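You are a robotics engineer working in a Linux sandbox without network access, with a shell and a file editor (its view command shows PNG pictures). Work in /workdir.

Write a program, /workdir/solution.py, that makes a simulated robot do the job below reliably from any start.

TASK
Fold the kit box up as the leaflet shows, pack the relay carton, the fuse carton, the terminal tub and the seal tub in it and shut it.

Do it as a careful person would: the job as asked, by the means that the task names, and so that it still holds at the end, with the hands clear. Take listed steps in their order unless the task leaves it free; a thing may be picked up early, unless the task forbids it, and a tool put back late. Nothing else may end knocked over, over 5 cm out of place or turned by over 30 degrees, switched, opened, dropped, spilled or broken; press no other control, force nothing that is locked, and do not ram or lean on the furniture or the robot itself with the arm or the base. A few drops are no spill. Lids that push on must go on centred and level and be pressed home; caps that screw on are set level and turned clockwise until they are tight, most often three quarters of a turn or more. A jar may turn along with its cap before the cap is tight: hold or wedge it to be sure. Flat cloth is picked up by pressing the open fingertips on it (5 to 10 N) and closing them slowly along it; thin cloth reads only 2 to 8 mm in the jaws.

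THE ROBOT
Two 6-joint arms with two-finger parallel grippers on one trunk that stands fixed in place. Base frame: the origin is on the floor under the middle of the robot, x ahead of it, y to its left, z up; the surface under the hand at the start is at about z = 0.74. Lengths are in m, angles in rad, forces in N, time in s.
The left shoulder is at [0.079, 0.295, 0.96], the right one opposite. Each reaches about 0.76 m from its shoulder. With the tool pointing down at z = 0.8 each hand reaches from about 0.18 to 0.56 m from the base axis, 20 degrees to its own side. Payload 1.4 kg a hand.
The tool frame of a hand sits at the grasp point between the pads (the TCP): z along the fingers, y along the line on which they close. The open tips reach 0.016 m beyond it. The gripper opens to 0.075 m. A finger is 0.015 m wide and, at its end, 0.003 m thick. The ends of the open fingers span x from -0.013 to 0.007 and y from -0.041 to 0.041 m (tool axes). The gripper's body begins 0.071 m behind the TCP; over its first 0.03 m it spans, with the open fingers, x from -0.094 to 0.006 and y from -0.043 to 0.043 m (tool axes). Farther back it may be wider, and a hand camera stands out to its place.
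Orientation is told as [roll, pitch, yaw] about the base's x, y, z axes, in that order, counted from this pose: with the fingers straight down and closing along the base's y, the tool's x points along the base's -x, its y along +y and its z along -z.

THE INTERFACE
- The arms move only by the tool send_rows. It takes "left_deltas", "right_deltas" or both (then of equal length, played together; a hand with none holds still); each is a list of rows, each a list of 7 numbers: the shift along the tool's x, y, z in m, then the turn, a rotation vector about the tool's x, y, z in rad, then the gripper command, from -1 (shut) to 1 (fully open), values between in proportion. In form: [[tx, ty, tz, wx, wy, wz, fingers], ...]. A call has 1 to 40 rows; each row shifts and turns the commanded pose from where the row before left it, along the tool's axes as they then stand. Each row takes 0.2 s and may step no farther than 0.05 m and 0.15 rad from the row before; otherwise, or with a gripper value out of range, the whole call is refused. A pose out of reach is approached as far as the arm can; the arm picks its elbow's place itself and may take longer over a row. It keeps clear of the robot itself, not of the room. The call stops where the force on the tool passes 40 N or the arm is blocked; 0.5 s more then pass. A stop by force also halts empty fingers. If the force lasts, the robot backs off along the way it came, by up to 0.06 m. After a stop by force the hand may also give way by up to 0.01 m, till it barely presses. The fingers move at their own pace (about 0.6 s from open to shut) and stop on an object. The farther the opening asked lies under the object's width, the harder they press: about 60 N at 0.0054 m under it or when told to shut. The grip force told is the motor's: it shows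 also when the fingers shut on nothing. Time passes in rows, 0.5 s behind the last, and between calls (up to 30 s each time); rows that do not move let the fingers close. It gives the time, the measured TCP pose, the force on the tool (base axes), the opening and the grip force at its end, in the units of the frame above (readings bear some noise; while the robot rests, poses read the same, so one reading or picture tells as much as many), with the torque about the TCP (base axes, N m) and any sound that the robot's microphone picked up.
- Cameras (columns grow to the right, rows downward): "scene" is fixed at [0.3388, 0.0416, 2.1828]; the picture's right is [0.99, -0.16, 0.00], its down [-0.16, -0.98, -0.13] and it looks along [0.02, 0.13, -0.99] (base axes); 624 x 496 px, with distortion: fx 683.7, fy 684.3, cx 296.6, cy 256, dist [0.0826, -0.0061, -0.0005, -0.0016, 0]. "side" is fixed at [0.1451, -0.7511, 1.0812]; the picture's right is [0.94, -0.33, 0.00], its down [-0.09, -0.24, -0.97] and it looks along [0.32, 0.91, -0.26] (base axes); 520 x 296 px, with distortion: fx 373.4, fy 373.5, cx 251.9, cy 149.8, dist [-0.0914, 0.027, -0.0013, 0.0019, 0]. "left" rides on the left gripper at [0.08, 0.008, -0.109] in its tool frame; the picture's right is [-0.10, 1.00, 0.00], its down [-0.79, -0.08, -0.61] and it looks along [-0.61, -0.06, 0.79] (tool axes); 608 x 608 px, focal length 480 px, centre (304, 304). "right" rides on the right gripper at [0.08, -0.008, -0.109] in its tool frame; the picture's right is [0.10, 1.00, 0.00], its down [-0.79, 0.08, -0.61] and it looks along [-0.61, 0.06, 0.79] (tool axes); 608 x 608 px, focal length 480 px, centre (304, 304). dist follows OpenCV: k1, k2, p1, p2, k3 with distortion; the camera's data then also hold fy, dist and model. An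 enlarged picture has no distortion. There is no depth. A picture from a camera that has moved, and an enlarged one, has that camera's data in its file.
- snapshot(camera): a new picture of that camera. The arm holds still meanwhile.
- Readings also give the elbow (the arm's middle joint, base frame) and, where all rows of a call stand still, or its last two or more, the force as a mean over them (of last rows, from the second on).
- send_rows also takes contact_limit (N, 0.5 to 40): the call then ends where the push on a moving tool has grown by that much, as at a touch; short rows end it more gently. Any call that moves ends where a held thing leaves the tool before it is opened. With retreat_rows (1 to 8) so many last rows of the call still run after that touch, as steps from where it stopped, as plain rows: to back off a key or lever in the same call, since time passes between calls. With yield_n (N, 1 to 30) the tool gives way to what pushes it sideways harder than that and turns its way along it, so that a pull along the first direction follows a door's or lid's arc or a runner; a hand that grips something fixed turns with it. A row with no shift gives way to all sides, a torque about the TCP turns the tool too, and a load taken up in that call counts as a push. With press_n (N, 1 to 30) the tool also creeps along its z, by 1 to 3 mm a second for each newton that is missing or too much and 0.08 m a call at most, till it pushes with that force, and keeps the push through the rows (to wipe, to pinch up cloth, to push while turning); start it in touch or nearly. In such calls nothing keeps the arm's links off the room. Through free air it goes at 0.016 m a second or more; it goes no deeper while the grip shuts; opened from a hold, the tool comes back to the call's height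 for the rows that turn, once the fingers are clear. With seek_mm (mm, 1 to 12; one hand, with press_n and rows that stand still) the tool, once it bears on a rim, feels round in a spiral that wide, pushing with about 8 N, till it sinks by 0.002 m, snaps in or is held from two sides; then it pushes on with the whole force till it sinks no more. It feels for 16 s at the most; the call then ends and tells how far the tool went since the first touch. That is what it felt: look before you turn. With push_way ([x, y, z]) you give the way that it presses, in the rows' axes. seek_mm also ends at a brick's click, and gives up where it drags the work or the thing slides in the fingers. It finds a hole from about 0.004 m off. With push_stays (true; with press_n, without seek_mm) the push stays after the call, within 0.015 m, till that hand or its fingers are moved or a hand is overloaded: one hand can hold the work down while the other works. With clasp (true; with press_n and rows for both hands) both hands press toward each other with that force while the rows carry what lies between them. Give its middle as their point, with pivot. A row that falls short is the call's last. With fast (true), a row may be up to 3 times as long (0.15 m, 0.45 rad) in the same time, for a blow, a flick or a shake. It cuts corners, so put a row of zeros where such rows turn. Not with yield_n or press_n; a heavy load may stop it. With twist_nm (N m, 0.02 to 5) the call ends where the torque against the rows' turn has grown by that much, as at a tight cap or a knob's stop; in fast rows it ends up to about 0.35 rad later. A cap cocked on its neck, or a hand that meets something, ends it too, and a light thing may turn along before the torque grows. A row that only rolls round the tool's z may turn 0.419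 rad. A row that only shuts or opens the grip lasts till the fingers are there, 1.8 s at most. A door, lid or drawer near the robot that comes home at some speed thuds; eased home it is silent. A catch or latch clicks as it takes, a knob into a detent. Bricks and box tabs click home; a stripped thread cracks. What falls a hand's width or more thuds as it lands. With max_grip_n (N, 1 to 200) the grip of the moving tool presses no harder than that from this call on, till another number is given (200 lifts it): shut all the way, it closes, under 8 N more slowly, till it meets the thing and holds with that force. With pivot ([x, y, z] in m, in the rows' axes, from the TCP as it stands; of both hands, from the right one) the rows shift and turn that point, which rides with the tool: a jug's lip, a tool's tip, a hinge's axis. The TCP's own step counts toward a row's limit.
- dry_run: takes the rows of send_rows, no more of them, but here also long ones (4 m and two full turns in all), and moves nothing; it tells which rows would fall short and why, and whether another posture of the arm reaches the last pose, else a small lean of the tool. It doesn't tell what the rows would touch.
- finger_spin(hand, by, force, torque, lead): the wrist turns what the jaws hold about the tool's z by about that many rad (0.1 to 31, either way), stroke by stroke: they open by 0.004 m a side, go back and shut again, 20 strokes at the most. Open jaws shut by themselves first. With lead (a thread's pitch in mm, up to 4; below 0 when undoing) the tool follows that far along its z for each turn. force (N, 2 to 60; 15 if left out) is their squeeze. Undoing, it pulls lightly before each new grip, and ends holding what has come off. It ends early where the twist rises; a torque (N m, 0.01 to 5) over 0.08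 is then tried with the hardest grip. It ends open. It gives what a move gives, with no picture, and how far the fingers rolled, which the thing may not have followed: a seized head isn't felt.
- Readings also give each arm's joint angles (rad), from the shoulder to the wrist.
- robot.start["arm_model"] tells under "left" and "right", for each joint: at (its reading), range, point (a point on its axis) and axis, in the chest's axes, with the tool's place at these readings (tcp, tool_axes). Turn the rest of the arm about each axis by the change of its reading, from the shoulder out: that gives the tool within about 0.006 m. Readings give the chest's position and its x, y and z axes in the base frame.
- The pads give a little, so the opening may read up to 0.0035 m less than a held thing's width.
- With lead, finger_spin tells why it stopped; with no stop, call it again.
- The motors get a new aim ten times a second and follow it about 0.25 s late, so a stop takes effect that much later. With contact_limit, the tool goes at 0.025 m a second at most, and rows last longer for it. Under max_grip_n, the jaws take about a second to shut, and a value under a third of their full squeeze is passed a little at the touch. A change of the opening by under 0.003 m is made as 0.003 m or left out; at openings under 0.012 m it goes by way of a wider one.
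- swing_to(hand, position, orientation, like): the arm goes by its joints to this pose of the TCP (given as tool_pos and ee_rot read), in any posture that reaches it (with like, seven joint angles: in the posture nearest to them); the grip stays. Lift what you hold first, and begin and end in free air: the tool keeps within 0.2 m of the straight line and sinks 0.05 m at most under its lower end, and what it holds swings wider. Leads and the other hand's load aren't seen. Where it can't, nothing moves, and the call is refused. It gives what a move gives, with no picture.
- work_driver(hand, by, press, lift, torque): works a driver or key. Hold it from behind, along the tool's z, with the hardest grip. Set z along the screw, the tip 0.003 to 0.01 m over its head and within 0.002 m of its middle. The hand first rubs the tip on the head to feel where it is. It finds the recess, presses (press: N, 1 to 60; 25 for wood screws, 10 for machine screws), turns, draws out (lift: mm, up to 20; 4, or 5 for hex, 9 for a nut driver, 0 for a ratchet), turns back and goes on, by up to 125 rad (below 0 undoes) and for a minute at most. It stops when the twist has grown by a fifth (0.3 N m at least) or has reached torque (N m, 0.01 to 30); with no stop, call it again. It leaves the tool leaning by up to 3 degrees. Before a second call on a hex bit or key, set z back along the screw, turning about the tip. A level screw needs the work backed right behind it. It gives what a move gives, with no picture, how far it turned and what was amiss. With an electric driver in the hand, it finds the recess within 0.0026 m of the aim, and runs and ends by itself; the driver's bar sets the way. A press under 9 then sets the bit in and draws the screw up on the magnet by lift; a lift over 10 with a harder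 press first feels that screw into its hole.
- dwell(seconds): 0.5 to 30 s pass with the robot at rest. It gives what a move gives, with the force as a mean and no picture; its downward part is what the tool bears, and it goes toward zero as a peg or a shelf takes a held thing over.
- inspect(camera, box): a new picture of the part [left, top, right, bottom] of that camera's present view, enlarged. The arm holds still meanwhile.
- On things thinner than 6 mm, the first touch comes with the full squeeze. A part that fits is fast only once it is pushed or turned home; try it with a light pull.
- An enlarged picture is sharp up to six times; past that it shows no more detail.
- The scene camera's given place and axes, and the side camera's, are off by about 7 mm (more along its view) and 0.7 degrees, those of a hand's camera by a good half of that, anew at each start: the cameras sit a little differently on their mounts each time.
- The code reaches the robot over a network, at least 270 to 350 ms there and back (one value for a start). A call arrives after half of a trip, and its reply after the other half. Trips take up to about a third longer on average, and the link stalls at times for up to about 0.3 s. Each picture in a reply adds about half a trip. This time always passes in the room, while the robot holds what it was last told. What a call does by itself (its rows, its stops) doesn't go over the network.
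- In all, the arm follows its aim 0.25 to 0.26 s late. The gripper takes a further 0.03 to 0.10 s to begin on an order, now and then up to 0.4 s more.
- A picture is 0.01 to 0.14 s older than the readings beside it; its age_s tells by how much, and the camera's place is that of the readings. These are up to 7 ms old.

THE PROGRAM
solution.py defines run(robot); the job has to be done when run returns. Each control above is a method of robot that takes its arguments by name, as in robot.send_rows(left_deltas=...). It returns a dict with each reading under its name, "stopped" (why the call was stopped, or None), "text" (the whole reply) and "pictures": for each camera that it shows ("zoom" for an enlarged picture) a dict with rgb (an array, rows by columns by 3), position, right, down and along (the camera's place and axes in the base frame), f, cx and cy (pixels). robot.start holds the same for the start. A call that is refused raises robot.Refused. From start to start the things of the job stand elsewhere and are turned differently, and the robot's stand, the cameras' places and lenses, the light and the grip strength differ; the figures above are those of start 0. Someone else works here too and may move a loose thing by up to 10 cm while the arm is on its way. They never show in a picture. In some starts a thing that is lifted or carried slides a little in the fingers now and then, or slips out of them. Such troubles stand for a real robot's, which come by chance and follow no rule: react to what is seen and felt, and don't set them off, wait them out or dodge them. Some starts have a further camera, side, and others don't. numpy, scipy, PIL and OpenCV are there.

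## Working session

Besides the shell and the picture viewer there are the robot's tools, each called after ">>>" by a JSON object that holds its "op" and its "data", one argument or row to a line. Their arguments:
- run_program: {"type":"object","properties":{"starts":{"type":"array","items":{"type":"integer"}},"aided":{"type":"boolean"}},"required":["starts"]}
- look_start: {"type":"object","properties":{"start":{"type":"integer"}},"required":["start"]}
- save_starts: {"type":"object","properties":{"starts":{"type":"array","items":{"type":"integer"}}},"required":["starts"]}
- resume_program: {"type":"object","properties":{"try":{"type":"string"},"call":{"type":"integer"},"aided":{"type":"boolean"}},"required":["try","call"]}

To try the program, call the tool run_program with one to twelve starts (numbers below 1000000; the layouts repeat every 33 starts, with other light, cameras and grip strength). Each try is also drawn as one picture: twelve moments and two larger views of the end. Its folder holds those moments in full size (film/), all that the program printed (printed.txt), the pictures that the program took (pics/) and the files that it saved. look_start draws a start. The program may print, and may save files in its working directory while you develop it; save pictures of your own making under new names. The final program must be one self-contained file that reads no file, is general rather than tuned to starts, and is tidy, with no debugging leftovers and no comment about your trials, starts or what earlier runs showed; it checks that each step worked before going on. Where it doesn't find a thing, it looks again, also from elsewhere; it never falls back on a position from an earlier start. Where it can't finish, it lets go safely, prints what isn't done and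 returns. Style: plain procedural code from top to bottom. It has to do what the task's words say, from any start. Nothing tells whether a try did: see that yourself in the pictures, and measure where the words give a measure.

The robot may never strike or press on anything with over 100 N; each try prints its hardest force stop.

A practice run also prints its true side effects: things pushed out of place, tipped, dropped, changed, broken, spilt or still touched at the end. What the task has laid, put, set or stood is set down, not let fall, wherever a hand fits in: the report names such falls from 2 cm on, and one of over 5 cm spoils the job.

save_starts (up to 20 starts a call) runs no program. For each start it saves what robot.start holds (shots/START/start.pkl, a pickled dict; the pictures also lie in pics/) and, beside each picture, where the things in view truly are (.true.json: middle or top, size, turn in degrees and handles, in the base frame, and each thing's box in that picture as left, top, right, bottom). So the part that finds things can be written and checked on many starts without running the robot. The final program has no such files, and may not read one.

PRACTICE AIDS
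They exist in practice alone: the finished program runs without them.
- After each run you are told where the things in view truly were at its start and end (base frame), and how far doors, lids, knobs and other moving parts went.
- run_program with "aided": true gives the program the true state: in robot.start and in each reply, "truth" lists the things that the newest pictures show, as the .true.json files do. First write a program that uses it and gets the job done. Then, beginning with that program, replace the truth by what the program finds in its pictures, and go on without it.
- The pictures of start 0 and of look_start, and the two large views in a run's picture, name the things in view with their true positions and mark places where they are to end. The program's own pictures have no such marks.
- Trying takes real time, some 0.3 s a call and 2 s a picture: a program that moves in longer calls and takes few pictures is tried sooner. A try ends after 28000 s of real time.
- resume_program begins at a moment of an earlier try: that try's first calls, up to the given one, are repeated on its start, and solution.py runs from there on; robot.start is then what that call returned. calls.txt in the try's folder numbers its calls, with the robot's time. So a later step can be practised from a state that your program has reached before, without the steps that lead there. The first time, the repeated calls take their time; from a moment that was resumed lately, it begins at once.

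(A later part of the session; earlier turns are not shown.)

```bash
cd /workdir; ls; wc -l dev/*.py tools/*
```

```text
dev
pics
runs
shots
solution.py
start0
tools
view
   83 dev/box.py
   29 dev/clash.py
  722 dev/core.py
   83 dev/dbg.py
   23 dev/exp.py
   58 dev/fake.py
   48 dev/kin.py
  313 dev/steps.py
   31 tools/col.py
   14 tools/flapsearch.py
   20 tools/fric.py
    9 tools/fric2.py
   25 tools/geo.py
   34 tools/hid.py
   30 tools/holder.py
    9 tools/holdsearch.py
   19 tools/kfit.py
   15 tools/kinfit.py
    2 tools/last.sh
   21 tools/meet.py
   11 tools/mont.py
   22 tools/plans.py
   46 tools/pnp.py
   20 tools/probes.py
   19 tools/prof.py
   15 tools/rect.py
    5 tools/reh.py
   18 tools/sheet.py
   20 tools/tips.py
   16 tools/wingsearch.py
 1780 total
```

```bash
cd /workdir; cat dev/core.py
```

```text
import collections
import types
import cv2
import numpy as np
from scipy.ndimage import map_coordinates
from scipy.spatial import cKDTree
from scipy.spatial.transform import Rotation

S = types.SimpleNamespace()
HANDS = ('left', 'right')
TABLE = 0.74
MM = 0.001
DEG = np.pi / 180


class Unfinished(Exception):
    """A step could not be done."""


# ---------------------------------------------------------------- poses

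def rx(a):
    c, s = np.cos(a), np.sin(a)
    return np.array([[1, 0, 0], [0, c, -s], [0, s, c]])


def ry(a):
    c, s = np.cos(a), np.sin(a)
    return np.array([[c, 0, s], [0, 1, 0], [-s, 0, c]])


def rz(a):
    c, s = np.cos(a), np.sin(a)
    return np.array([[c, -s, 0], [s, c, 0], [0, 0, 1]])


def rotmat(v):
    return cv2.Rodrigues(np.array(v, float))[0]


def rotvec(R):
    return Rotation.from_matrix(R).as_rotvec()


def frame(R=np.eye(3), p=(0, 0, 0)):
    M = np.eye(4)
    M[:3, :3], M[:3, 3] = R, p
    return M


def inv(M):
    return frame(M[:3, :3].T, -M[:3, :3].T @ M[:3, 3])


def apply(M, p):
    return np.asarray(p, float) @ M[:3, :3].T + M[:3, 3]


def shifted(M, d):
    return frame(M[:3, :3], M[:3, 3] + d)


def between(A, B, s):
    turn = rotvec(A[:3, :3].T @ B[:3, :3])
    return frame(A[:3, :3] @ rotmat(s * turn), A[:3, 3] + s * (B[:3, 3] - A[:3, 3]))


def apart(A, B):
    return np.linalg.norm(A[:3, 3] - B[:3, 3]), np.linalg.norm(rotvec(A[:3, :3].T @ B[:3, :3]))


def unit(v):
    return v / np.maximum(np.linalg.norm(v, axis=-1, keepdims=True), 1e-12)


def wrap(a):
    return (a + np.pi) % (2 * np.pi) - np.pi


# ---------------------------------------------------------------- the arms
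# Joint angles count from "upper arm upright, forearm level, tool down", alike for both arms.

DOWN = np.diag([-1.0, 1, -1])
SHOULDER = {'left': np.array([0.06, 0.3, 0.96]), 'right': np.array([0.06, -0.3, 0.96])}
Q_LOW = np.array([-2.0, -1.535, -1.535, -3.106, -1.535, -2.059])
Q_HIGH = np.array([2.0, 2.059, 1.483, -0.035, 1.535, 2.059]) + [0, 0, 0, 0, 0, 0]
UPPER, FORE = 0.264, np.hypot(0.245, 0.06)
WRIST_TO_TCP = np.array([-0.044, 0, -0.1663])
FRICTION_LAG = np.array([0.004, 0.013, 0.008, 0.005, 0.008, 0.006])
STIFFNESS = np.array([72.0, 75, 70, 8.7, 9, 9])
PLAY = 0.003
TIP = frame(p=(0.001, 0, 0.016))


def links(hand, q):
    """Tool pose, and a point and the axis of each joint."""
    R1 = rz(q[0])
    p2 = SHOULDER[hand] + R1 @ [0.02, 0, 0]
    p3 = p2 + R1 @ ry(q[1]) @ [0, 0, UPPER]
    p4 = p3 + R1 @ ry(q[1] + q[2]) @ [0.245, 0, 0.06]
    R4 = R1 @ ry(q[1] + q[2] + q[3])
    wrist = p4 + R4 @ [0, 0, -0.074]
    R6 = R4 @ rx(-q[4]) @ rz(-q[5])
    points = np.array([SHOULDER[hand], p2, p3, p4, wrist, wrist])
    axes = np.array([R1[:, 2], R1[:, 1], R1[:, 1], R1[:, 1], -R4[:, 0], -R6[:, 2]])
    return frame(R6 @ DOWN, wrist + R6 @ WRIST_TO_TCP), points, axes


def fk(hand, q):
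    return links(hand, q)[0]


def ik(hand, M):
    R6 = M[:3, :3] @ DOWN
    w = M[:3, 3] - R6 @ WRIST_TO_TCP - SHOULDER[hand]
    q1 = np.arctan2(w[1], w[0])
    L = rz(-q1) @ R6
    pitch, side, roll = np.arctan2(L[0, 2], L[2, 2]), np.arcsin(np.clip(L[1, 2], -1, 1)), -np.arctan2(L[1, 0], L[1, 1])
    x, z = np.hypot(w[0], w[1]) - 0.02 + 0.074 * np.sin(pitch), w[2] + 0.074 * np.cos(pitch)
    d = np.hypot(x, z)
    q2 = np.arctan2(x, z) - np.arccos(np.clip((UPPER ** 2 + d * d - FORE ** 2) / (2 * UPPER * d), -1, 1))
    elbow = np.arccos(np.clip((UPPER ** 2 + FORE ** 2 - d * d) / (2 * UPPER * FORE), -1, 1))
    q3 = np.pi - elbow - np.arctan2(0.245, 0.06)
    return np.array([q1, q2, q3, pitch - q2 - q3, side, roll])


def push_torques(hand, q, force):
    """The joint torques with which the fingertips push with this force."""
    M, points, axes = links(hand, q)
    return np.cross(axes, apply(M, TIP[:3, 3]) - points) @ force


def weight_torques(hand, q):
    M, points, axes = links(hand, q)
    centres = np.array([(points[1] + points[2]) / 2, (points[2] + points[3]) / 2, points[3], points[4],
                        apply(M, [-0.044, 0, -0.1])])
    loads = 9.8 * np.array([1.5, 1.0, 0.45, 0.35, 0.8])
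    moments = [loads[max(j - 1, 0):] @ (centres[max(j - 1, 0):] - points[j]) for j in range(6)]
    return np.array([m[0] * a[1] - m[1] * a[0] for m, a in zip(moments, axes)])


# ---------------------------------------------------------------- the blank (mm; +y points to the lid)

def mirrored(outline):
    return [(-x, y) for x, y in outline[::-1]]


def both_halves(outline):
    return outline + mirrored(outline)


CARD = 0.003
SIDE = [(86.5, -63.2), (129.3, -63.2), (129.3, 63.2), (86.5, 63.2)]
FRONT_EAR = [(89.3, -63.2), (89.3, -118), (117.3, -118), (127.2, -98.4), (127.2, -63.2)]
BACK_EAR = [(89.3, 63.2), (127.2, 63.2), (127.2, 93.8), (117.3, 113.4), (89.3, 113.4)]
WING = [(82.2, 116), (88.5, 117.3), (95.5, 121.8), (103, 129.7), (110, 141), (116.6, 154.2), (116.6, 212.5), (82.2, 226)]
SLOT = [(29.2, -61.3), (29.2, -56.8), (65.6, -56.8), (65.6, -61.3)]
PANELS = {  # parent, a point of the crease, its axis, outline
    'base': ('base', (0, 0), (0, 0), both_halves([(86.5, -66.5), (86.5, 66.5)])),
    'rside': ('base', (86.5, 0), (0, -1), SIDE),
    'lside': ('base', (-86.5, 0), (0, 1), mirrored(SIDE)),
    'rfe': ('rside', (0, -63.2), (-1, 0), FRONT_EAR),
    'lfe': ('lside', (0, -63.2), (-1, 0), mirrored(FRONT_EAR)),
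    'rbe': ('rside', (0, 63.2), (1, 0), BACK_EAR),
    'lbe': ('lside', (0, 63.2), (1, 0), mirrored(BACK_EAR)),
    'front': ('base', (0, -66.5), (-1, 0), both_halves([(87.6, -109.5), (87.6, -71), (86.3, -66.5)])),
    'top': ('front', (0, -109.5), (-1, 0), both_halves([(83.4, -116.4), (83.4, -109.5)])),
    'inner': ('top', (0, -116.4), (-1, 0), both_halves([(29.9, -156.2), (31.8, -159.2), (62.8, -159.2),
                                                        (64.9, -156.2), (80.5, -156.2), (83.4, -116.4)])),
    'back': ('base', (0, 66.5), (1, 0), both_halves([(86.2, 66.5), (86.2, 109.8)])),
    'lid': ('back', (0, 109.8), (1, 0), both_halves([(82.2, 109.8), (82.2, 232.7)])),
    'rwing': ('lid', (82.2, 0), (0, -1), WING),
    'lwing': ('lid', (-82.2, 0), (0, 1), mirrored(WING)),
    'flap': ('lid', (0, 232.7), (1, 0), both_halves([(77, 232.7), (65.5, 267.3)])),
}
NAMES = list(PANELS)
PARENT = [NAMES.index(p[0]) for p in PANELS.values()]
CREASE_AT = np.array([(*p[1], 0) for p in PANELS.values()]) * MM
CREASE_AXIS = np.array([(*p[2], 0) for p in PANELS.values()], float)
OUTLINES = [np.array(p[3]) * MM for p in PANELS.values()]
SLOTS = [np.array(SLOT) * MM, np.array(mirrored(SLOT)) * MM]
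CARRIED_BY = np.zeros((len(NAMES), len(NAMES)))
for _i in range(1, len(NAMES)):
    CARRIED_BY[_i] = CARRIED_BY[PARENT[_i]]
    CARRIED_BY[_i, _i] = 1


def panel_frames(B, angles):
    """For each panel, the map from the flat blank to the room."""
    F = [B]
    for i in range(1, len(NAMES)):
        R = rotmat(CREASE_AXIS[i] * angles[i - 1])
        F.append(F[PARENT[i]] @ frame(R, CREASE_AT[i] - R @ CREASE_AT[i]))
    return np.array(F)


def rim_points(step):
    panel, point, normal = [], [], []
    for i, outline in list(enumerate(OUTLINES)) + [(0, slot) for slot in SLOTS]:
        for a, b in zip(outline, np.roll(outline, -1, 0)):
            n = max(1, int(np.linalg.norm(b - a) / step))
            along = unit(b - a)
            for s in (np.arange(n) + 0.5) / n:
                panel.append(i)
                point.append([*(a + s * (b - a)), 0])
                normal.append([along[1], -along[0], 0])
    return np.array(panel), np.array(point), np.array(normal)


RIM_PANEL, RIM_POINT, RIM_NORMAL = rim_points(0.002)


def within(outline, xy):
    a, b = outline[None], np.roll(outline, -1, 0)[None]
    x, y = xy[:, :1], xy[:, 1:2]
    crossing = a[..., 0] + (b[..., 0] - a[..., 0]) * (y - a[..., 1]) / (b[..., 1] - a[..., 1] + 1e-15)
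    return (((a[..., 1] > y) != (b[..., 1] > y)) & (x < crossing)).sum(1) % 2 == 1


def first_hit(F, eye, X):
    """Share of the way from the eye to each point at which card is met (inf: none)."""
    best = np.full(len(X), np.inf)
    for i, outline in enumerate(OUTLINES):
        o, d = apply(inv(F[i]), eye), (X - eye) @ F[i, :3, :3]
        low, high = outline.min(0), outline.max(0)
        for z in (-CARD / 2, 0, CARD / 2):
            s = (z - o[2]) / (d[:, 2] + 1e-12)
            xy = o[:2] + s[:, None] * d[:, :2]
            k = np.nonzero((s > 0) & (s < best) & (xy > low).all(1) & (xy < high).all(1))[0]
            k = k[within(outline, xy[k])]
            if i == 0:
                k = k[~(within(SLOTS[0], xy[k]) | within(SLOTS[1], xy[k]))]
            best[k] = s[k]
    return best


# ---------------------------------------------------------------- what is estimated
# One Gaussian holds the box's pose, its fold angles, the scene camera's error and the arms' errors.

BOX, FOLDS, SCENE = slice(0, 6), slice(6, 20), slice(20, 26)
ARM = {'left': slice(26, 59), 'right': slice(59, 92)}
MOUNT, OFFSET, SAG, SLACK, LENS, WANDER = (slice(0, 6), slice(6, 12), slice(12, 15), slice(15, 21), slice(21, 27),
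                                           slice(27, 33))
WANDER_SIGMA = 0.002


def start_estimate():
    mean, sigma = np.zeros(33), np.zeros(33)
    sigma[MOUNT] = [0.02, 0.02, 0.01, 0.01, 0.01, 0.005]
    sigma[OFFSET] = [0.02, 0.02, 0.02, 0.07, 0.04, 0.06]
    mean[SAG], sigma[SAG] = [0, 0.004, 0.008], [0.002, 0.003, 0.006]
    mean[SLACK], sigma[SLACK] = [0.003, 0.001, 0.001, 0.001, 0.002, 0.0015], 0.0012
    sigma[LENS] = [0.003] * 3 + [0.006] * 3
    sigma[WANDER] = WANDER_SIGMA
    S.x = np.r_[0.4, 0, TABLE + CARD / 2, np.zeros(23), mean, mean]
    S.P = np.diag(np.r_[1, 1, 1e-4, 1e-3, 1e-3, 1, [0.003] * 14, [0.006] * 3 + [0.01] * 3, sigma, sigma] ** 2)


def box_pose(x=None):
    x = S.x if x is None else x
    return frame(rotmat([x[3], x[4], 0]) @ rz(x[5]), x[:3])


def fold(name):
    return S.x[5 + NAMES.index(name)] / DEG


def expect(name, degrees, doubt):
    """Forget what is known of a fold, and expect it about here."""
    i = 5 + NAMES.index(name)
    S.P[i, :] = S.P[:, i] = 0
    S.x[i], S.P[i, i] = degrees * DEG, (doubt * DEG) ** 2


def box_may_have_moved(shift, turn):
    for i, doubt in ((0, shift), (1, shift), (5, turn)):
        S.P[i, i] += doubt ** 2


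def joint_errors(e, hand, q, slack):
    sag = np.r_[0, e[SAG], 0, 0] * weight_torques(hand, q)
    return e[OFFSET] + e[WANDER] + sag - e[SLACK] * slack


def mount(e):
    return frame(rotmat(e[MOUNT][3:]), e[MOUNT][:3])


def tool(hand, x=None):
    """Where the tool truly is."""
    e, q = (S.x if x is None else x)[ARM[hand]], S.q[hand]
    return mount(e) @ fk(hand, q + joint_errors(e, hand, q, S.slack[hand]))


def tip(hand):
    """The tool's frame, moved to the middle between the fingertips."""
    return tool(hand) @ TIP


def joints_for(hand, M, slack=np.zeros(6)):
    """The joint readings that truly put the fingertips at M."""
    e = S.x[ARM[hand]]
    true = ik(hand, inv(mount(e)) @ M @ inv(TIP))
    return true - joint_errors(e, hand, true - e[OFFSET], slack)


def camera_pose(camera, picture, x):
    u, _, v = np.linalg.svd(np.stack([picture['right'], picture['down'], picture['along']], 1))
    told = frame(u @ v, picture['position'])
    if camera == 'scene':
        return told @ frame(rotmat(x[SCENE][3:]), x[SCENE][:3])
    lens = x[ARM[camera]][LENS]
    return tool(camera, x) @ CAMERA_ON_TOOL[camera] @ frame(rotmat(lens[3:]), lens[:3])


def camera_on_tool(side):
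    along = unit(np.array([-0.6092, -0.0596 * side, 0.7908]))
    right = unit(np.cross([0, 0, 1], along)) * -1
    return frame(np.stack([right, np.cross(along, right), along], 1), [0.0801, 0.0078 * side, -0.1092])


CAMERA_ON_TOOL = {'left': camera_on_tool(1), 'right': camera_on_tool(-1)}


def camera_jacobian(camera, picture, x):
    C, J = camera_pose(camera, picture, x), np.zeros((6, len(x)))
    block = SCENE if camera == 'scene' else ARM[camera]
    for i in range(block.start, block.stop):
        moved = x.copy()
        moved[i] += 1e-5
        D = camera_pose(camera, picture, moved)
        W = D[:3, :3] @ C[:3, :3].T
        J[:, i] = np.r_[D[:3, 3] - C[:3, 3], W[2, 1], W[0, 2], W[1, 0]] / 1e-5
    return J


def project(picture, C, X):
    c = (X - C[:3, 3]) @ C[:3, :3]
    z = np.maximum(c[..., 2], 1e-3)
    x, y = c[..., 0] / z, c[..., 1] / z
    if 'dist' in picture:
        k1, k2, p1, p2, k3 = picture['dist']
        r = np.minimum(x * x + y * y, 1.5)
        g = 1 + r * (k1 + r * (k2 + r * k3))
        x, y = x * g + 2 * p1 * x * y + p2 * (r + 2 * x * x), y * g + p1 * (r + 2 * y * y) + 2 * p2 * x * y
    return np.stack([picture['cx'] + picture['f'] * x, picture['cy'] + picture.get('fy', picture['f']) * y], -1) - 0.5


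def fuse(H, residual):
    """Kalman update with residuals that are scaled to unit noise."""
    gain = S.P @ H.T @ np.linalg.inv(H @ S.P @ H.T + np.eye(len(H)))
    S.x = S.x + gain @ residual
    S.P = S.P - gain @ H @ S.P
    S.P = (S.P + S.P.T) / 2


# ---------------------------------------------------------------- pictures

def hues(camera, picture):
    """Smoothed picture, its log red/green and blue/green with the colour cast taken out, and its brightness."""
    image = cv2.GaussianBlur(picture['rgb'].astype(np.float32), (0, 0), 0.8)
    red, blue = (np.log((image[..., k] + 4) / (image[..., 1] + 4)) for k in (0, 2))
    bench = (red < -0.13) & (red > -0.42) & (abs(blue + 0.17) < 0.2) & (image[..., 1] > 55)
    if bench.mean() > 0.08:
        S.cast[camera] = np.median(red[bench]) + 0.25, np.median(blue[bench]) + 0.18, np.median(image[..., 1][bench])
    cast = S.cast.get(camera, (0, 0, 100))
    return image, red - cast[0], blue - cast[1], image[..., 1] / cast[2]


def gripper_parts(width):
    """The gripper as convex lumps of points in the tool's frame."""
    def lump(xs, ys, zs):
        return np.array([(x, y, z) for x in xs for y in ys for z in zs], float)
    parts = [lump((-101, 7), (-44, 44), (-66, -92)), lump((-76, -12), (-32, 32), (-92, -200)),
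             lump((-15, 100), (-22, 22), (-112, -140))]
    cuts = [(16, -5, 2.2), (-12, -30, 7), (-30, -46, 13), (-44, -62, 19), (-57, -96, 27), (-68, -98, 33)]
    for side in (-1, 1):
        inner = side * width / MM / 2
        for pair in zip(cuts, cuts[1:]):
            parts.append(np.vstack([lump((x, 7), (inner, inner + side * thick), (z,)) for z, x, thick in pair]))
    return [part * MM for part in parts]


def hands_mask(camera, picture, C):
    mask = np.zeros(picture['rgb'].shape[:2], np.uint8)
    for hand in HANDS:
        parts = gripper_parts(S.now[hand + '_gripper_width'])
        for part in parts[:1] + parts[3:] if hand == camera else parts:
            X = apply(tool(hand), part)
            depth = (X - C[:3, 3]) @ C[:3, 2]
            if depth.min() > 0.01:
                hull = cv2.convexHull(project(picture, C, X).round().astype(np.int32))
                cv2.fillConvexPoly(mask, hull, 1)
                cv2.polylines(mask, [hull], True, 1, int(2 + 0.004 * picture['f'] / depth.mean()))
    return mask > 0
< truncated lines 396-412 >
...h = cv2.GaussianBlur(np.clip(red, -0.25, 0.25), (0, 0), 1.3)
    n = -unit(np.stack([cv2.Sobel(smooth, -1, 1, 0)[ys, xs], cv2.Sobel(smooth, -1, 0, 1)[ys, xs]], 1))
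    u = np.stack([xs, ys], 1) + 0.5 * n
    keep = ((sample(card.astype(np.float32), u - 3 * n) > 0.5) & (sample(red, u + 3 * n) < -0.08)
            & ~hands_mask(camera, picture, C)[ys, xs] & (u > 4).all(1) & (u < np.array(red.shape[::-1]) - 5).all(1))
    u, n = u[keep][::2], n[keep][::2]
    steps = np.arange(-3, 3.1, 0.5)
    profile = sample(image[..., 0] - image[..., 1] * np.exp(S.cast.get(camera, (0,))[0] - 0.25),
                     u[:, None] + steps[None, :, None] * n[:, None])
    share = ((profile - profile[:, -1:]) / np.maximum(profile[:, :1] - profile[:, -1:], 1)).clip(0, 1)
    return u + (0.5 * share.sum(1) - 3.25)[:, None] * n, n


def outline_in_view(picture, C, F):
    """The box's silhouette: points in the room, their panels, their pixels and their normals in the picture."""
    eye, R = C[:3, 3], F[RIM_PANEL, :3, :3]
    X = np.einsum('nij,nj->ni', R, RIM_POINT) + F[RIM_PANEL, :3, 3]
    N, Z = np.einsum('nij,nj->ni', R, RIM_NORMAL), R[:, :, 2]
    view = eye - X
    X = X - Z * (CARD / 2 * np.sign((view * Z).sum(1) * (view * N).sum(1)))[:, None]
    along = np.cross(Z, N)
    out = unit(np.cross(along, view))
    out *= np.sign((out * N).sum(1))[:, None]
    u = project(picture, C, X)
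    size = np.array(picture['rgb'].shape[1::-1])
    k = np.nonzero((u > -80).all(1) & (u < size + 80).all(1) & (-view @ C[:3, 2] > 0.03))[0]
    k = k[np.isinf(first_hit(F, eye, X[k] + 0.0005 * out[k]))]
    n = unit(project(picture, C, X[k] + MM * along[k]) - u[k])[:, ::-1] * [1, -1]
    n *= np.sign(((project(picture, C, X[k] + MM * out[k]) - u[k]) * n).sum(1))[:, None]
    return X[k], RIM_PANEL[k], u[k], n


def edge_rows(picture, C, F, X, panel, n, J_camera):
    """How far each edge point moves along its normal with each estimated figure."""
    g = np.stack([((project(picture, C, X + 1e-5 * e) - project(picture, C, X)) * n).sum(1) / 1e-5 for e in np.eye(3)], 1)
    H = -np.c_[g, np.cross(X - C[:3, 3], g)] @ J_camera
    H[:, BOX] = np.c_[g, np.cross(X - F[0, :3, 3], g)]
    for i in range(1, len(NAMES)):
        arm = X - apply(F[i], CREASE_AT[i])
        H[:, 5 + i] = CARRIED_BY[panel, i] * (np.cross(arm, g) @ (F[i, :3, :3] @ CREASE_AXIS[i]))
    return H


def match_view(camera, picture, edges, x, reaches):
    """Pull the estimate onto the edges of one picture. Gives it, its covariance and the share of edges explained."""
    points, normals = edges
    prior = np.linalg.inv(S.P + 1e-14 * np.eye(len(x)))
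    J_camera = camera_jacobian(camera, picture, x)
    info, good = prior, np.zeros(len(points))
    for reach in reaches:
        C, F = camera_pose(camera, picture, x), panel_frames(box_pose(x), x[FOLDS])
        X, panel, u, n = outline_in_view(picture, C, F)
        if len(X) < 5 or len(points) < 5:
            return x, S.P, 0.0
        pixel = picture['f'] * MM / ((X - C[:3, 3]) @ C[:3, 2])
        bend = 2 * max(reach, 3) * np.median(pixel)
        far, k = cKDTree(np.c_[u, bend * n]).query(np.c_[points, bend * normals])
        miss = ((points - u[k]) * n[k]).sum(1)
        scale = np.maximum(reach * pixel[k], 1.0)
        near = far < 2.5 * scale + 1.5 * pixel[k] + 0.2 * bend
        H = edge_rows(picture, C, F, X, panel, n, J_camera)[k]
        noise = (0.4 ** 2 + (0.25 * pixel[k]) ** 2 + (0.15 * scale) ** 2) * (4 + 4 * pixel[k])
        step = np.zeros(len(x))
        for _ in range(3):
            good = near / (1 + ((miss - H @ step) / scale) ** 2) ** 2
            info = prior + (H.T * (good / noise)) @ H
            step = np.linalg.solve(info, (H.T * (good / noise)) @ miss + prior @ (S.x - x))
        x = x + step
    P = np.linalg.inv(info)
    return x, (P + P.T) / 2, good.mean()


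def absorb(camera, picture, reach=6.0, tries=1, least=0.45):
    """Update the estimate from a picture; reach is how far (mm) its edges may lie from where they are expected."""
    edges = card_edges(camera, picture, camera_pose(camera, picture, S.x))
    reaches = list(np.geomspace(reach, 1.0, max(3, int(3.5 * np.log(reach))))) + [0.8, 0.8]
    best = None
    for k in range(tries):
        guess = S.x if k == 0 else S.rng.multivariate_normal(S.x, S.P, check_valid='ignore')
        result = match_view(camera, picture, edges, guess, reaches)
        best = result if best is None or result[2] > best[2] else best
        if best[2] > 0.75:
            break
    S.last_fit = best[2], len(edges[0])
    if best[2] < least:
        return False
    S.x, S.P = best[:2]
    return True


def take(camera):
    reply = S.robot.snapshot(camera=camera)
    note(reply)
    return reply['pictures'][camera]


def take_close(centre, radius):
    """An enlarged picture from the scene camera of the place about a point."""
    whole = S.scene
    C = camera_pose('scene', whole, S.x)
    u = project(whole, C, np.asarray(centre, float))
    half = radius * whole['f'] / np.linalg.norm(centre - C[:3, 3])
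    size = np.array(whole['rgb'].shape[1::-1])
    half = np.minimum(half * size / size.min(), size / 2)
    u = np.clip(u, half, size - half)
    reply = S.robot.inspect(camera='scene', box=[int(v) for v in np.r_[u - half, u + half]])
    note(reply)
    return reply['pictures']['zoom']


def look(camera, reach=6.0, tries=1):
    picture = take_close(apply(box_pose(), [0, 0.05, 0]), 0.23) if camera == 'scene' else take(camera)
    return absorb(camera, picture, reach, tries)


def plan_view(camera, picture, z, centre, radius, step):
    """Pixels of a level square at height z; rows run along y and columns along x."""
    ticks = np.arange(-radius, radius, step)
    X = np.stack([*np.meshgrid(centre[0] + ticks, centre[1] + ticks), np.full((len(ticks),) * 2, z)], -1)
    return project(picture, camera_pose(camera, picture, S.x), X).astype(np.float32), X


def search_blank(picture):
    """Find the flat blank anywhere on the bench. Gives how well it fits, from 0 to 1."""
    step, half = 0.003, 95
    _, red, blue, light = hues('scene', picture)
    vote = card_mask(red, blue, light) * 1.0 - ((red < -0.12) & (light > 0.4))
    u, X = plan_view('scene', picture, TABLE, (0.42, 0), 0.66, step)
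    votes = cv2.remap(vote.astype(np.float32), u, None, cv2.INTER_LINEAR)
    best = (-np.inf,)
    for yaw in np.arange(-180, 180, 3) * DEG:
        shape = np.zeros((2 * half + 1,) * 2, np.float32)
        for outline in OUTLINES:
            cv2.fillPoly(shape, [(outline @ rz(yaw)[:2, :2].T / step + half).round().astype(np.int32)], 1)
        shape = 2 * shape - cv2.dilate(shape, np.ones((11, 11)))
        _, score, _, at = cv2.minMaxLoc(cv2.matchTemplate(votes, shape / abs(shape).sum(), cv2.TM_CCORR))
        best = max(best, (score, yaw, *X[at[1] + half, at[0] + half, :2]))
    for i, value, doubt in ((0, best[2], 0.02), (1, best[3], 0.02), (5, best[1], 0.1)):
        S.P[i, :] = S.P[:, i] = 0
        S.x[i], S.P[i, i] = value, doubt ** 2
    return best[0]


def absorb_fingertips(hand, picture):
    """Tie the hand camera to the open fingertips that it sees."""
    image = cv2.GaussianBlur(picture['rgb'].astype(np.float32).max(2), (0, 0), 0.8)
    rows, residual = [], []
    for side in (-1, 1):
        corner = np.array([0.0063, side * (S.now[hand + '_gripper_width'] / 2 + 0.0011), 0.0154])

        def pixel(lens):
            return project(picture, CAMERA_ON_TOOL[hand] @ frame(rotmat(lens[3:]), lens[:3]), corner)
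        lens = S.x[ARM[hand]][LENS]
        left, top = (pixel(np.zeros(6)) - [60, 55]).astype(int)
        window = image[top:top + 130, left:left + 120]
        level = (np.percentile(window, 8) + np.percentile(window, 70)) / 2
        dark = cv2.morphologyEx((window < level).astype(np.uint8), cv2.MORPH_OPEN, np.ones((3, 3)))
        _, labels, stats, _ = cv2.connectedComponentsWithStats(dark)
        ys, xs = np.nonzero(labels == 1 + stats[1:, cv2.CC_STAT_AREA].argmax())
        if not 5 < ys.min() < 110 or not 15 < (ys == ys.min() + 20).sum() < 40:
            return False
        seen = np.array([left + xs[ys < ys.min() + 4].mean(), top + ys.min()])
        H = np.zeros((2, len(S.x)))
        H[:, ARM[hand]][:, LENS] = np.stack([(pixel(lens + 1e-5 * e) - pixel(lens)) / 1e-5 for e in np.eye(6)], 1)
        rows.append(H / 0.6)
        residual.append((seen - pixel(lens)) / 0.6)
    H, residual = np.vstack(rows), np.concatenate(residual)
    if residual @ np.linalg.solve(H @ S.P @ H.T + np.eye(4), residual) > 25:
        return False
    fuse(H, residual)
    return True


# ---------------------------------------------------------------- moving

def told_pose(reply, hand):
    return frame(Rotation.from_euler('xyz', reply[hand + '_ee_rot']).as_matrix() @ DOWN, reply[hand + '_tool_pos'])


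def note(reply):
    """Take over the readings of a reply."""
    if 'left_tool_pos' not in reply:
        return
    S.now = reply
    for hand in HANDS:
        q = ik(hand, told_pose(reply, hand))
        moved = q - S.q[hand]
        S.q[hand] = q
        S.slack[hand] = np.clip(S.slack[hand] + moved / PLAY, -1, 1)
        keep = np.exp(-abs(moved).sum() / 0.5)
        i = np.arange(len(S.x))[ARM[hand]][WANDER]
        S.x[i] *= keep
        S.P[i, :] *= keep
        S.P[:, i] *= keep
        S.P[i, i] += (1 - keep ** 2) * WANDER_SIGMA ** 2


def begin(robot):
    S.robot, S.now, S.scene = robot, robot.start, robot.start['pictures']['scene']
    S.rng, S.cast = np.random.default_rng(0), {}
    S.aim = {hand: told_pose(robot.start, hand) for hand in HANDS}
    S.q = {hand: ik(hand, S.aim[hand]) for hand in HANDS}
    S.slack = {hand: np.zeros(6) for hand in HANDS}
    S.goal, S.width = {}, {hand: 75 for hand in HANDS}
    start_estimate()


def play(aims, rest=0, **options):
    """Send each hand through its list of (commanded tool pose, opening). Gives why it was stopped, if it was."""
    tracks = {hand: [] for hand in aims}
    count = max(len(steps) for steps in aims.values())
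    steps = {hand: [(S.aim[hand], 0)] + aims[hand] + aims[hand][-1:] * (count - len(aims[hand])) for hand in aims}
    for k in range(count):
        gaps = [apart(steps[hand][k][0], steps[hand][k + 1][0]) for hand in aims]
        n = int(max(max(d / 0.048, a / 0.14) for d, a in gaps)) + 1
        for hand in aims:
            (A, _), (B, width) = steps[hand][k:k + 2]
            tracks[hand] += [(between(A, B, (i + 1) / n), width) for i in range(n)]
    tracks = {hand: track + track[-1:] * rest for hand, track in tracks.items()}
    for first in range(0, len(next(iter(tracks.values()))), 40):
        rows = {}
        for hand, track in tracks.items():
            rows[hand + '_deltas'] = []
            for M, width in track[first:first + 40]:
                D = inv(S.aim[hand]) @ M
                rows[hand + '_deltas'].append([float(v) for v in (*D[:3, 3], *rotvec(D[:3, :3]), width / 37.5 - 1)])
                S.aim[hand], S.width[hand] = M, width
        reply = S.robot.send_rows(**rows, **options)
        note(reply)
        for hand, track in tracks.items():
            lag = ik(hand, S.aim[hand]) - S.q[hand]
            way = np.array([ik(hand, M) for M, _ in track[first:first + 40]])
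            S.slack[hand] = np.where(np.ptp(way, axis=0) > 0.03, np.clip(lag / FRICTION_LAG * 2, -1, 1), S.slack[hand])
            if reply['stopped'] or hand + ' hand out of reach' in reply['text']:
                S.aim[hand] = told_pose(reply, hand)
        if reply['stopped'] or 'out of reach' in reply['text']:
            return reply['stopped'] or 'out of reach'
    return None


Step = collections.namedtuple('Step', 'pose width force', defaults=[np.zeros(3)])


def present(hand):
    return S.goal.get(hand, Step(tip(hand), S.width[hand]))


def follow(paths, speed=0.15, turn=0.6, rest=1, **options):
    """Lead the fingertips along straight lines through the given steps, making up for the joints' friction and give."""
    count = max(len(path) for path in paths.values())
    corners = {hand: [present(hand)] + path + path[-1:] * (count - len(path)) for hand, path in paths.items()}
    dense = {hand: [] for hand in paths}
    for k in range(count):
        seconds = 0
        for A, B in (c[k:k + 2] for c in corners.values()):
            far, angle = apart(A.pose, B.pose)
            seconds = max(seconds, far / speed, angle / turn, np.linalg.norm(B.force - A.force) / 20,
                          abs(B.width - A.width) / 100)
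        n = int(seconds / 0.2) + 1
        for hand, c in corners.items():
            A, B = c[k:k + 2]
            dense[hand] += [Step(between(A.pose, B.pose, s), A.width + s * (B.width - A.width), A.force + s * (B.force - A.force))
                            for s in np.arange(1, n + 1) / n]
    aims = {}
    for hand, path in dense.items():
        before, lead, aims[hand] = joints_for(hand, corners[hand][0].pose), S.slack[hand].copy(), []
        for step in path:
            q = joints_for(hand, step.pose)
            lead = np.clip(lead + (q - before) / 0.002, -1, 1)
            give = push_torques(hand, q, step.force) / STIFFNESS
            aims[hand].append((fk(hand, q + give + lead * (FRICTION_LAG + S.x[ARM[hand]][SLACK])), np.clip(step.width, 0, 75)))
            before = q
        S.goal[hand] = path[-1]
    stopped = play(aims, rest, **options)
    if stopped:
        for hand in paths:
            del S.goal[hand]
    return stopped


def settle(hands, tolerance=0.0008, rounds=5):
    """Nudge the joints until the fingertips rest at their goals. Gives the largest distance left."""
    for k in range(rounds + 1):
        misses = {hand: apart(tip(hand), present(hand).pose)[0] for hand in hands}
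        aims = {}
        for hand in hands:
            if misses[hand] > tolerance:
                need = joints_for(hand, present(hand).pose, S.slack[hand]) - S.q[hand]
                lag = ik(hand, S.aim[hand]) - S.q[hand]
                way = np.sign(need)
                unstick = np.clip(0.8 * FRICTION_LAG - way * lag, 0, 1.6 * FRICTION_LAG) + (1 - way * S.slack[hand]) * S.x[ARM[hand]][SLACK]
                aims[hand] = [(fk(hand, S.q[hand] + lag + need + way * unstick * (abs(need) > 0.0015)), S.width[hand])]
        if not aims or k == rounds:
            return max(misses.values())
        play(aims, 1)


def set_grip(hand, width, **options):
    S.goal[hand] = present(hand)._replace(width=width)
    return play({hand: [(S.aim[hand], width)]}, **options)


def attitude(camera, lean_to=0.0, lean=0.0):
    """Fingers down with the hand camera towards one bearing, then the hand leant towards another (degrees)."""
    axis = np.array([-np.sin(lean_to * DEG), np.cos(lean_to * DEG), 0])
    return rotmat(axis * lean * DEG) @ rz((camera - 180) * DEG) @ DOWN


def at(x, y, z, R):
    """A fingertip pose over the box: mm in the box's axes, z above the bench."""
    return frame(rz(S.x[5]), [S.x[0], S.x[1], TABLE]) @ frame(R, np.array([x, y, z]) * MM)
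```

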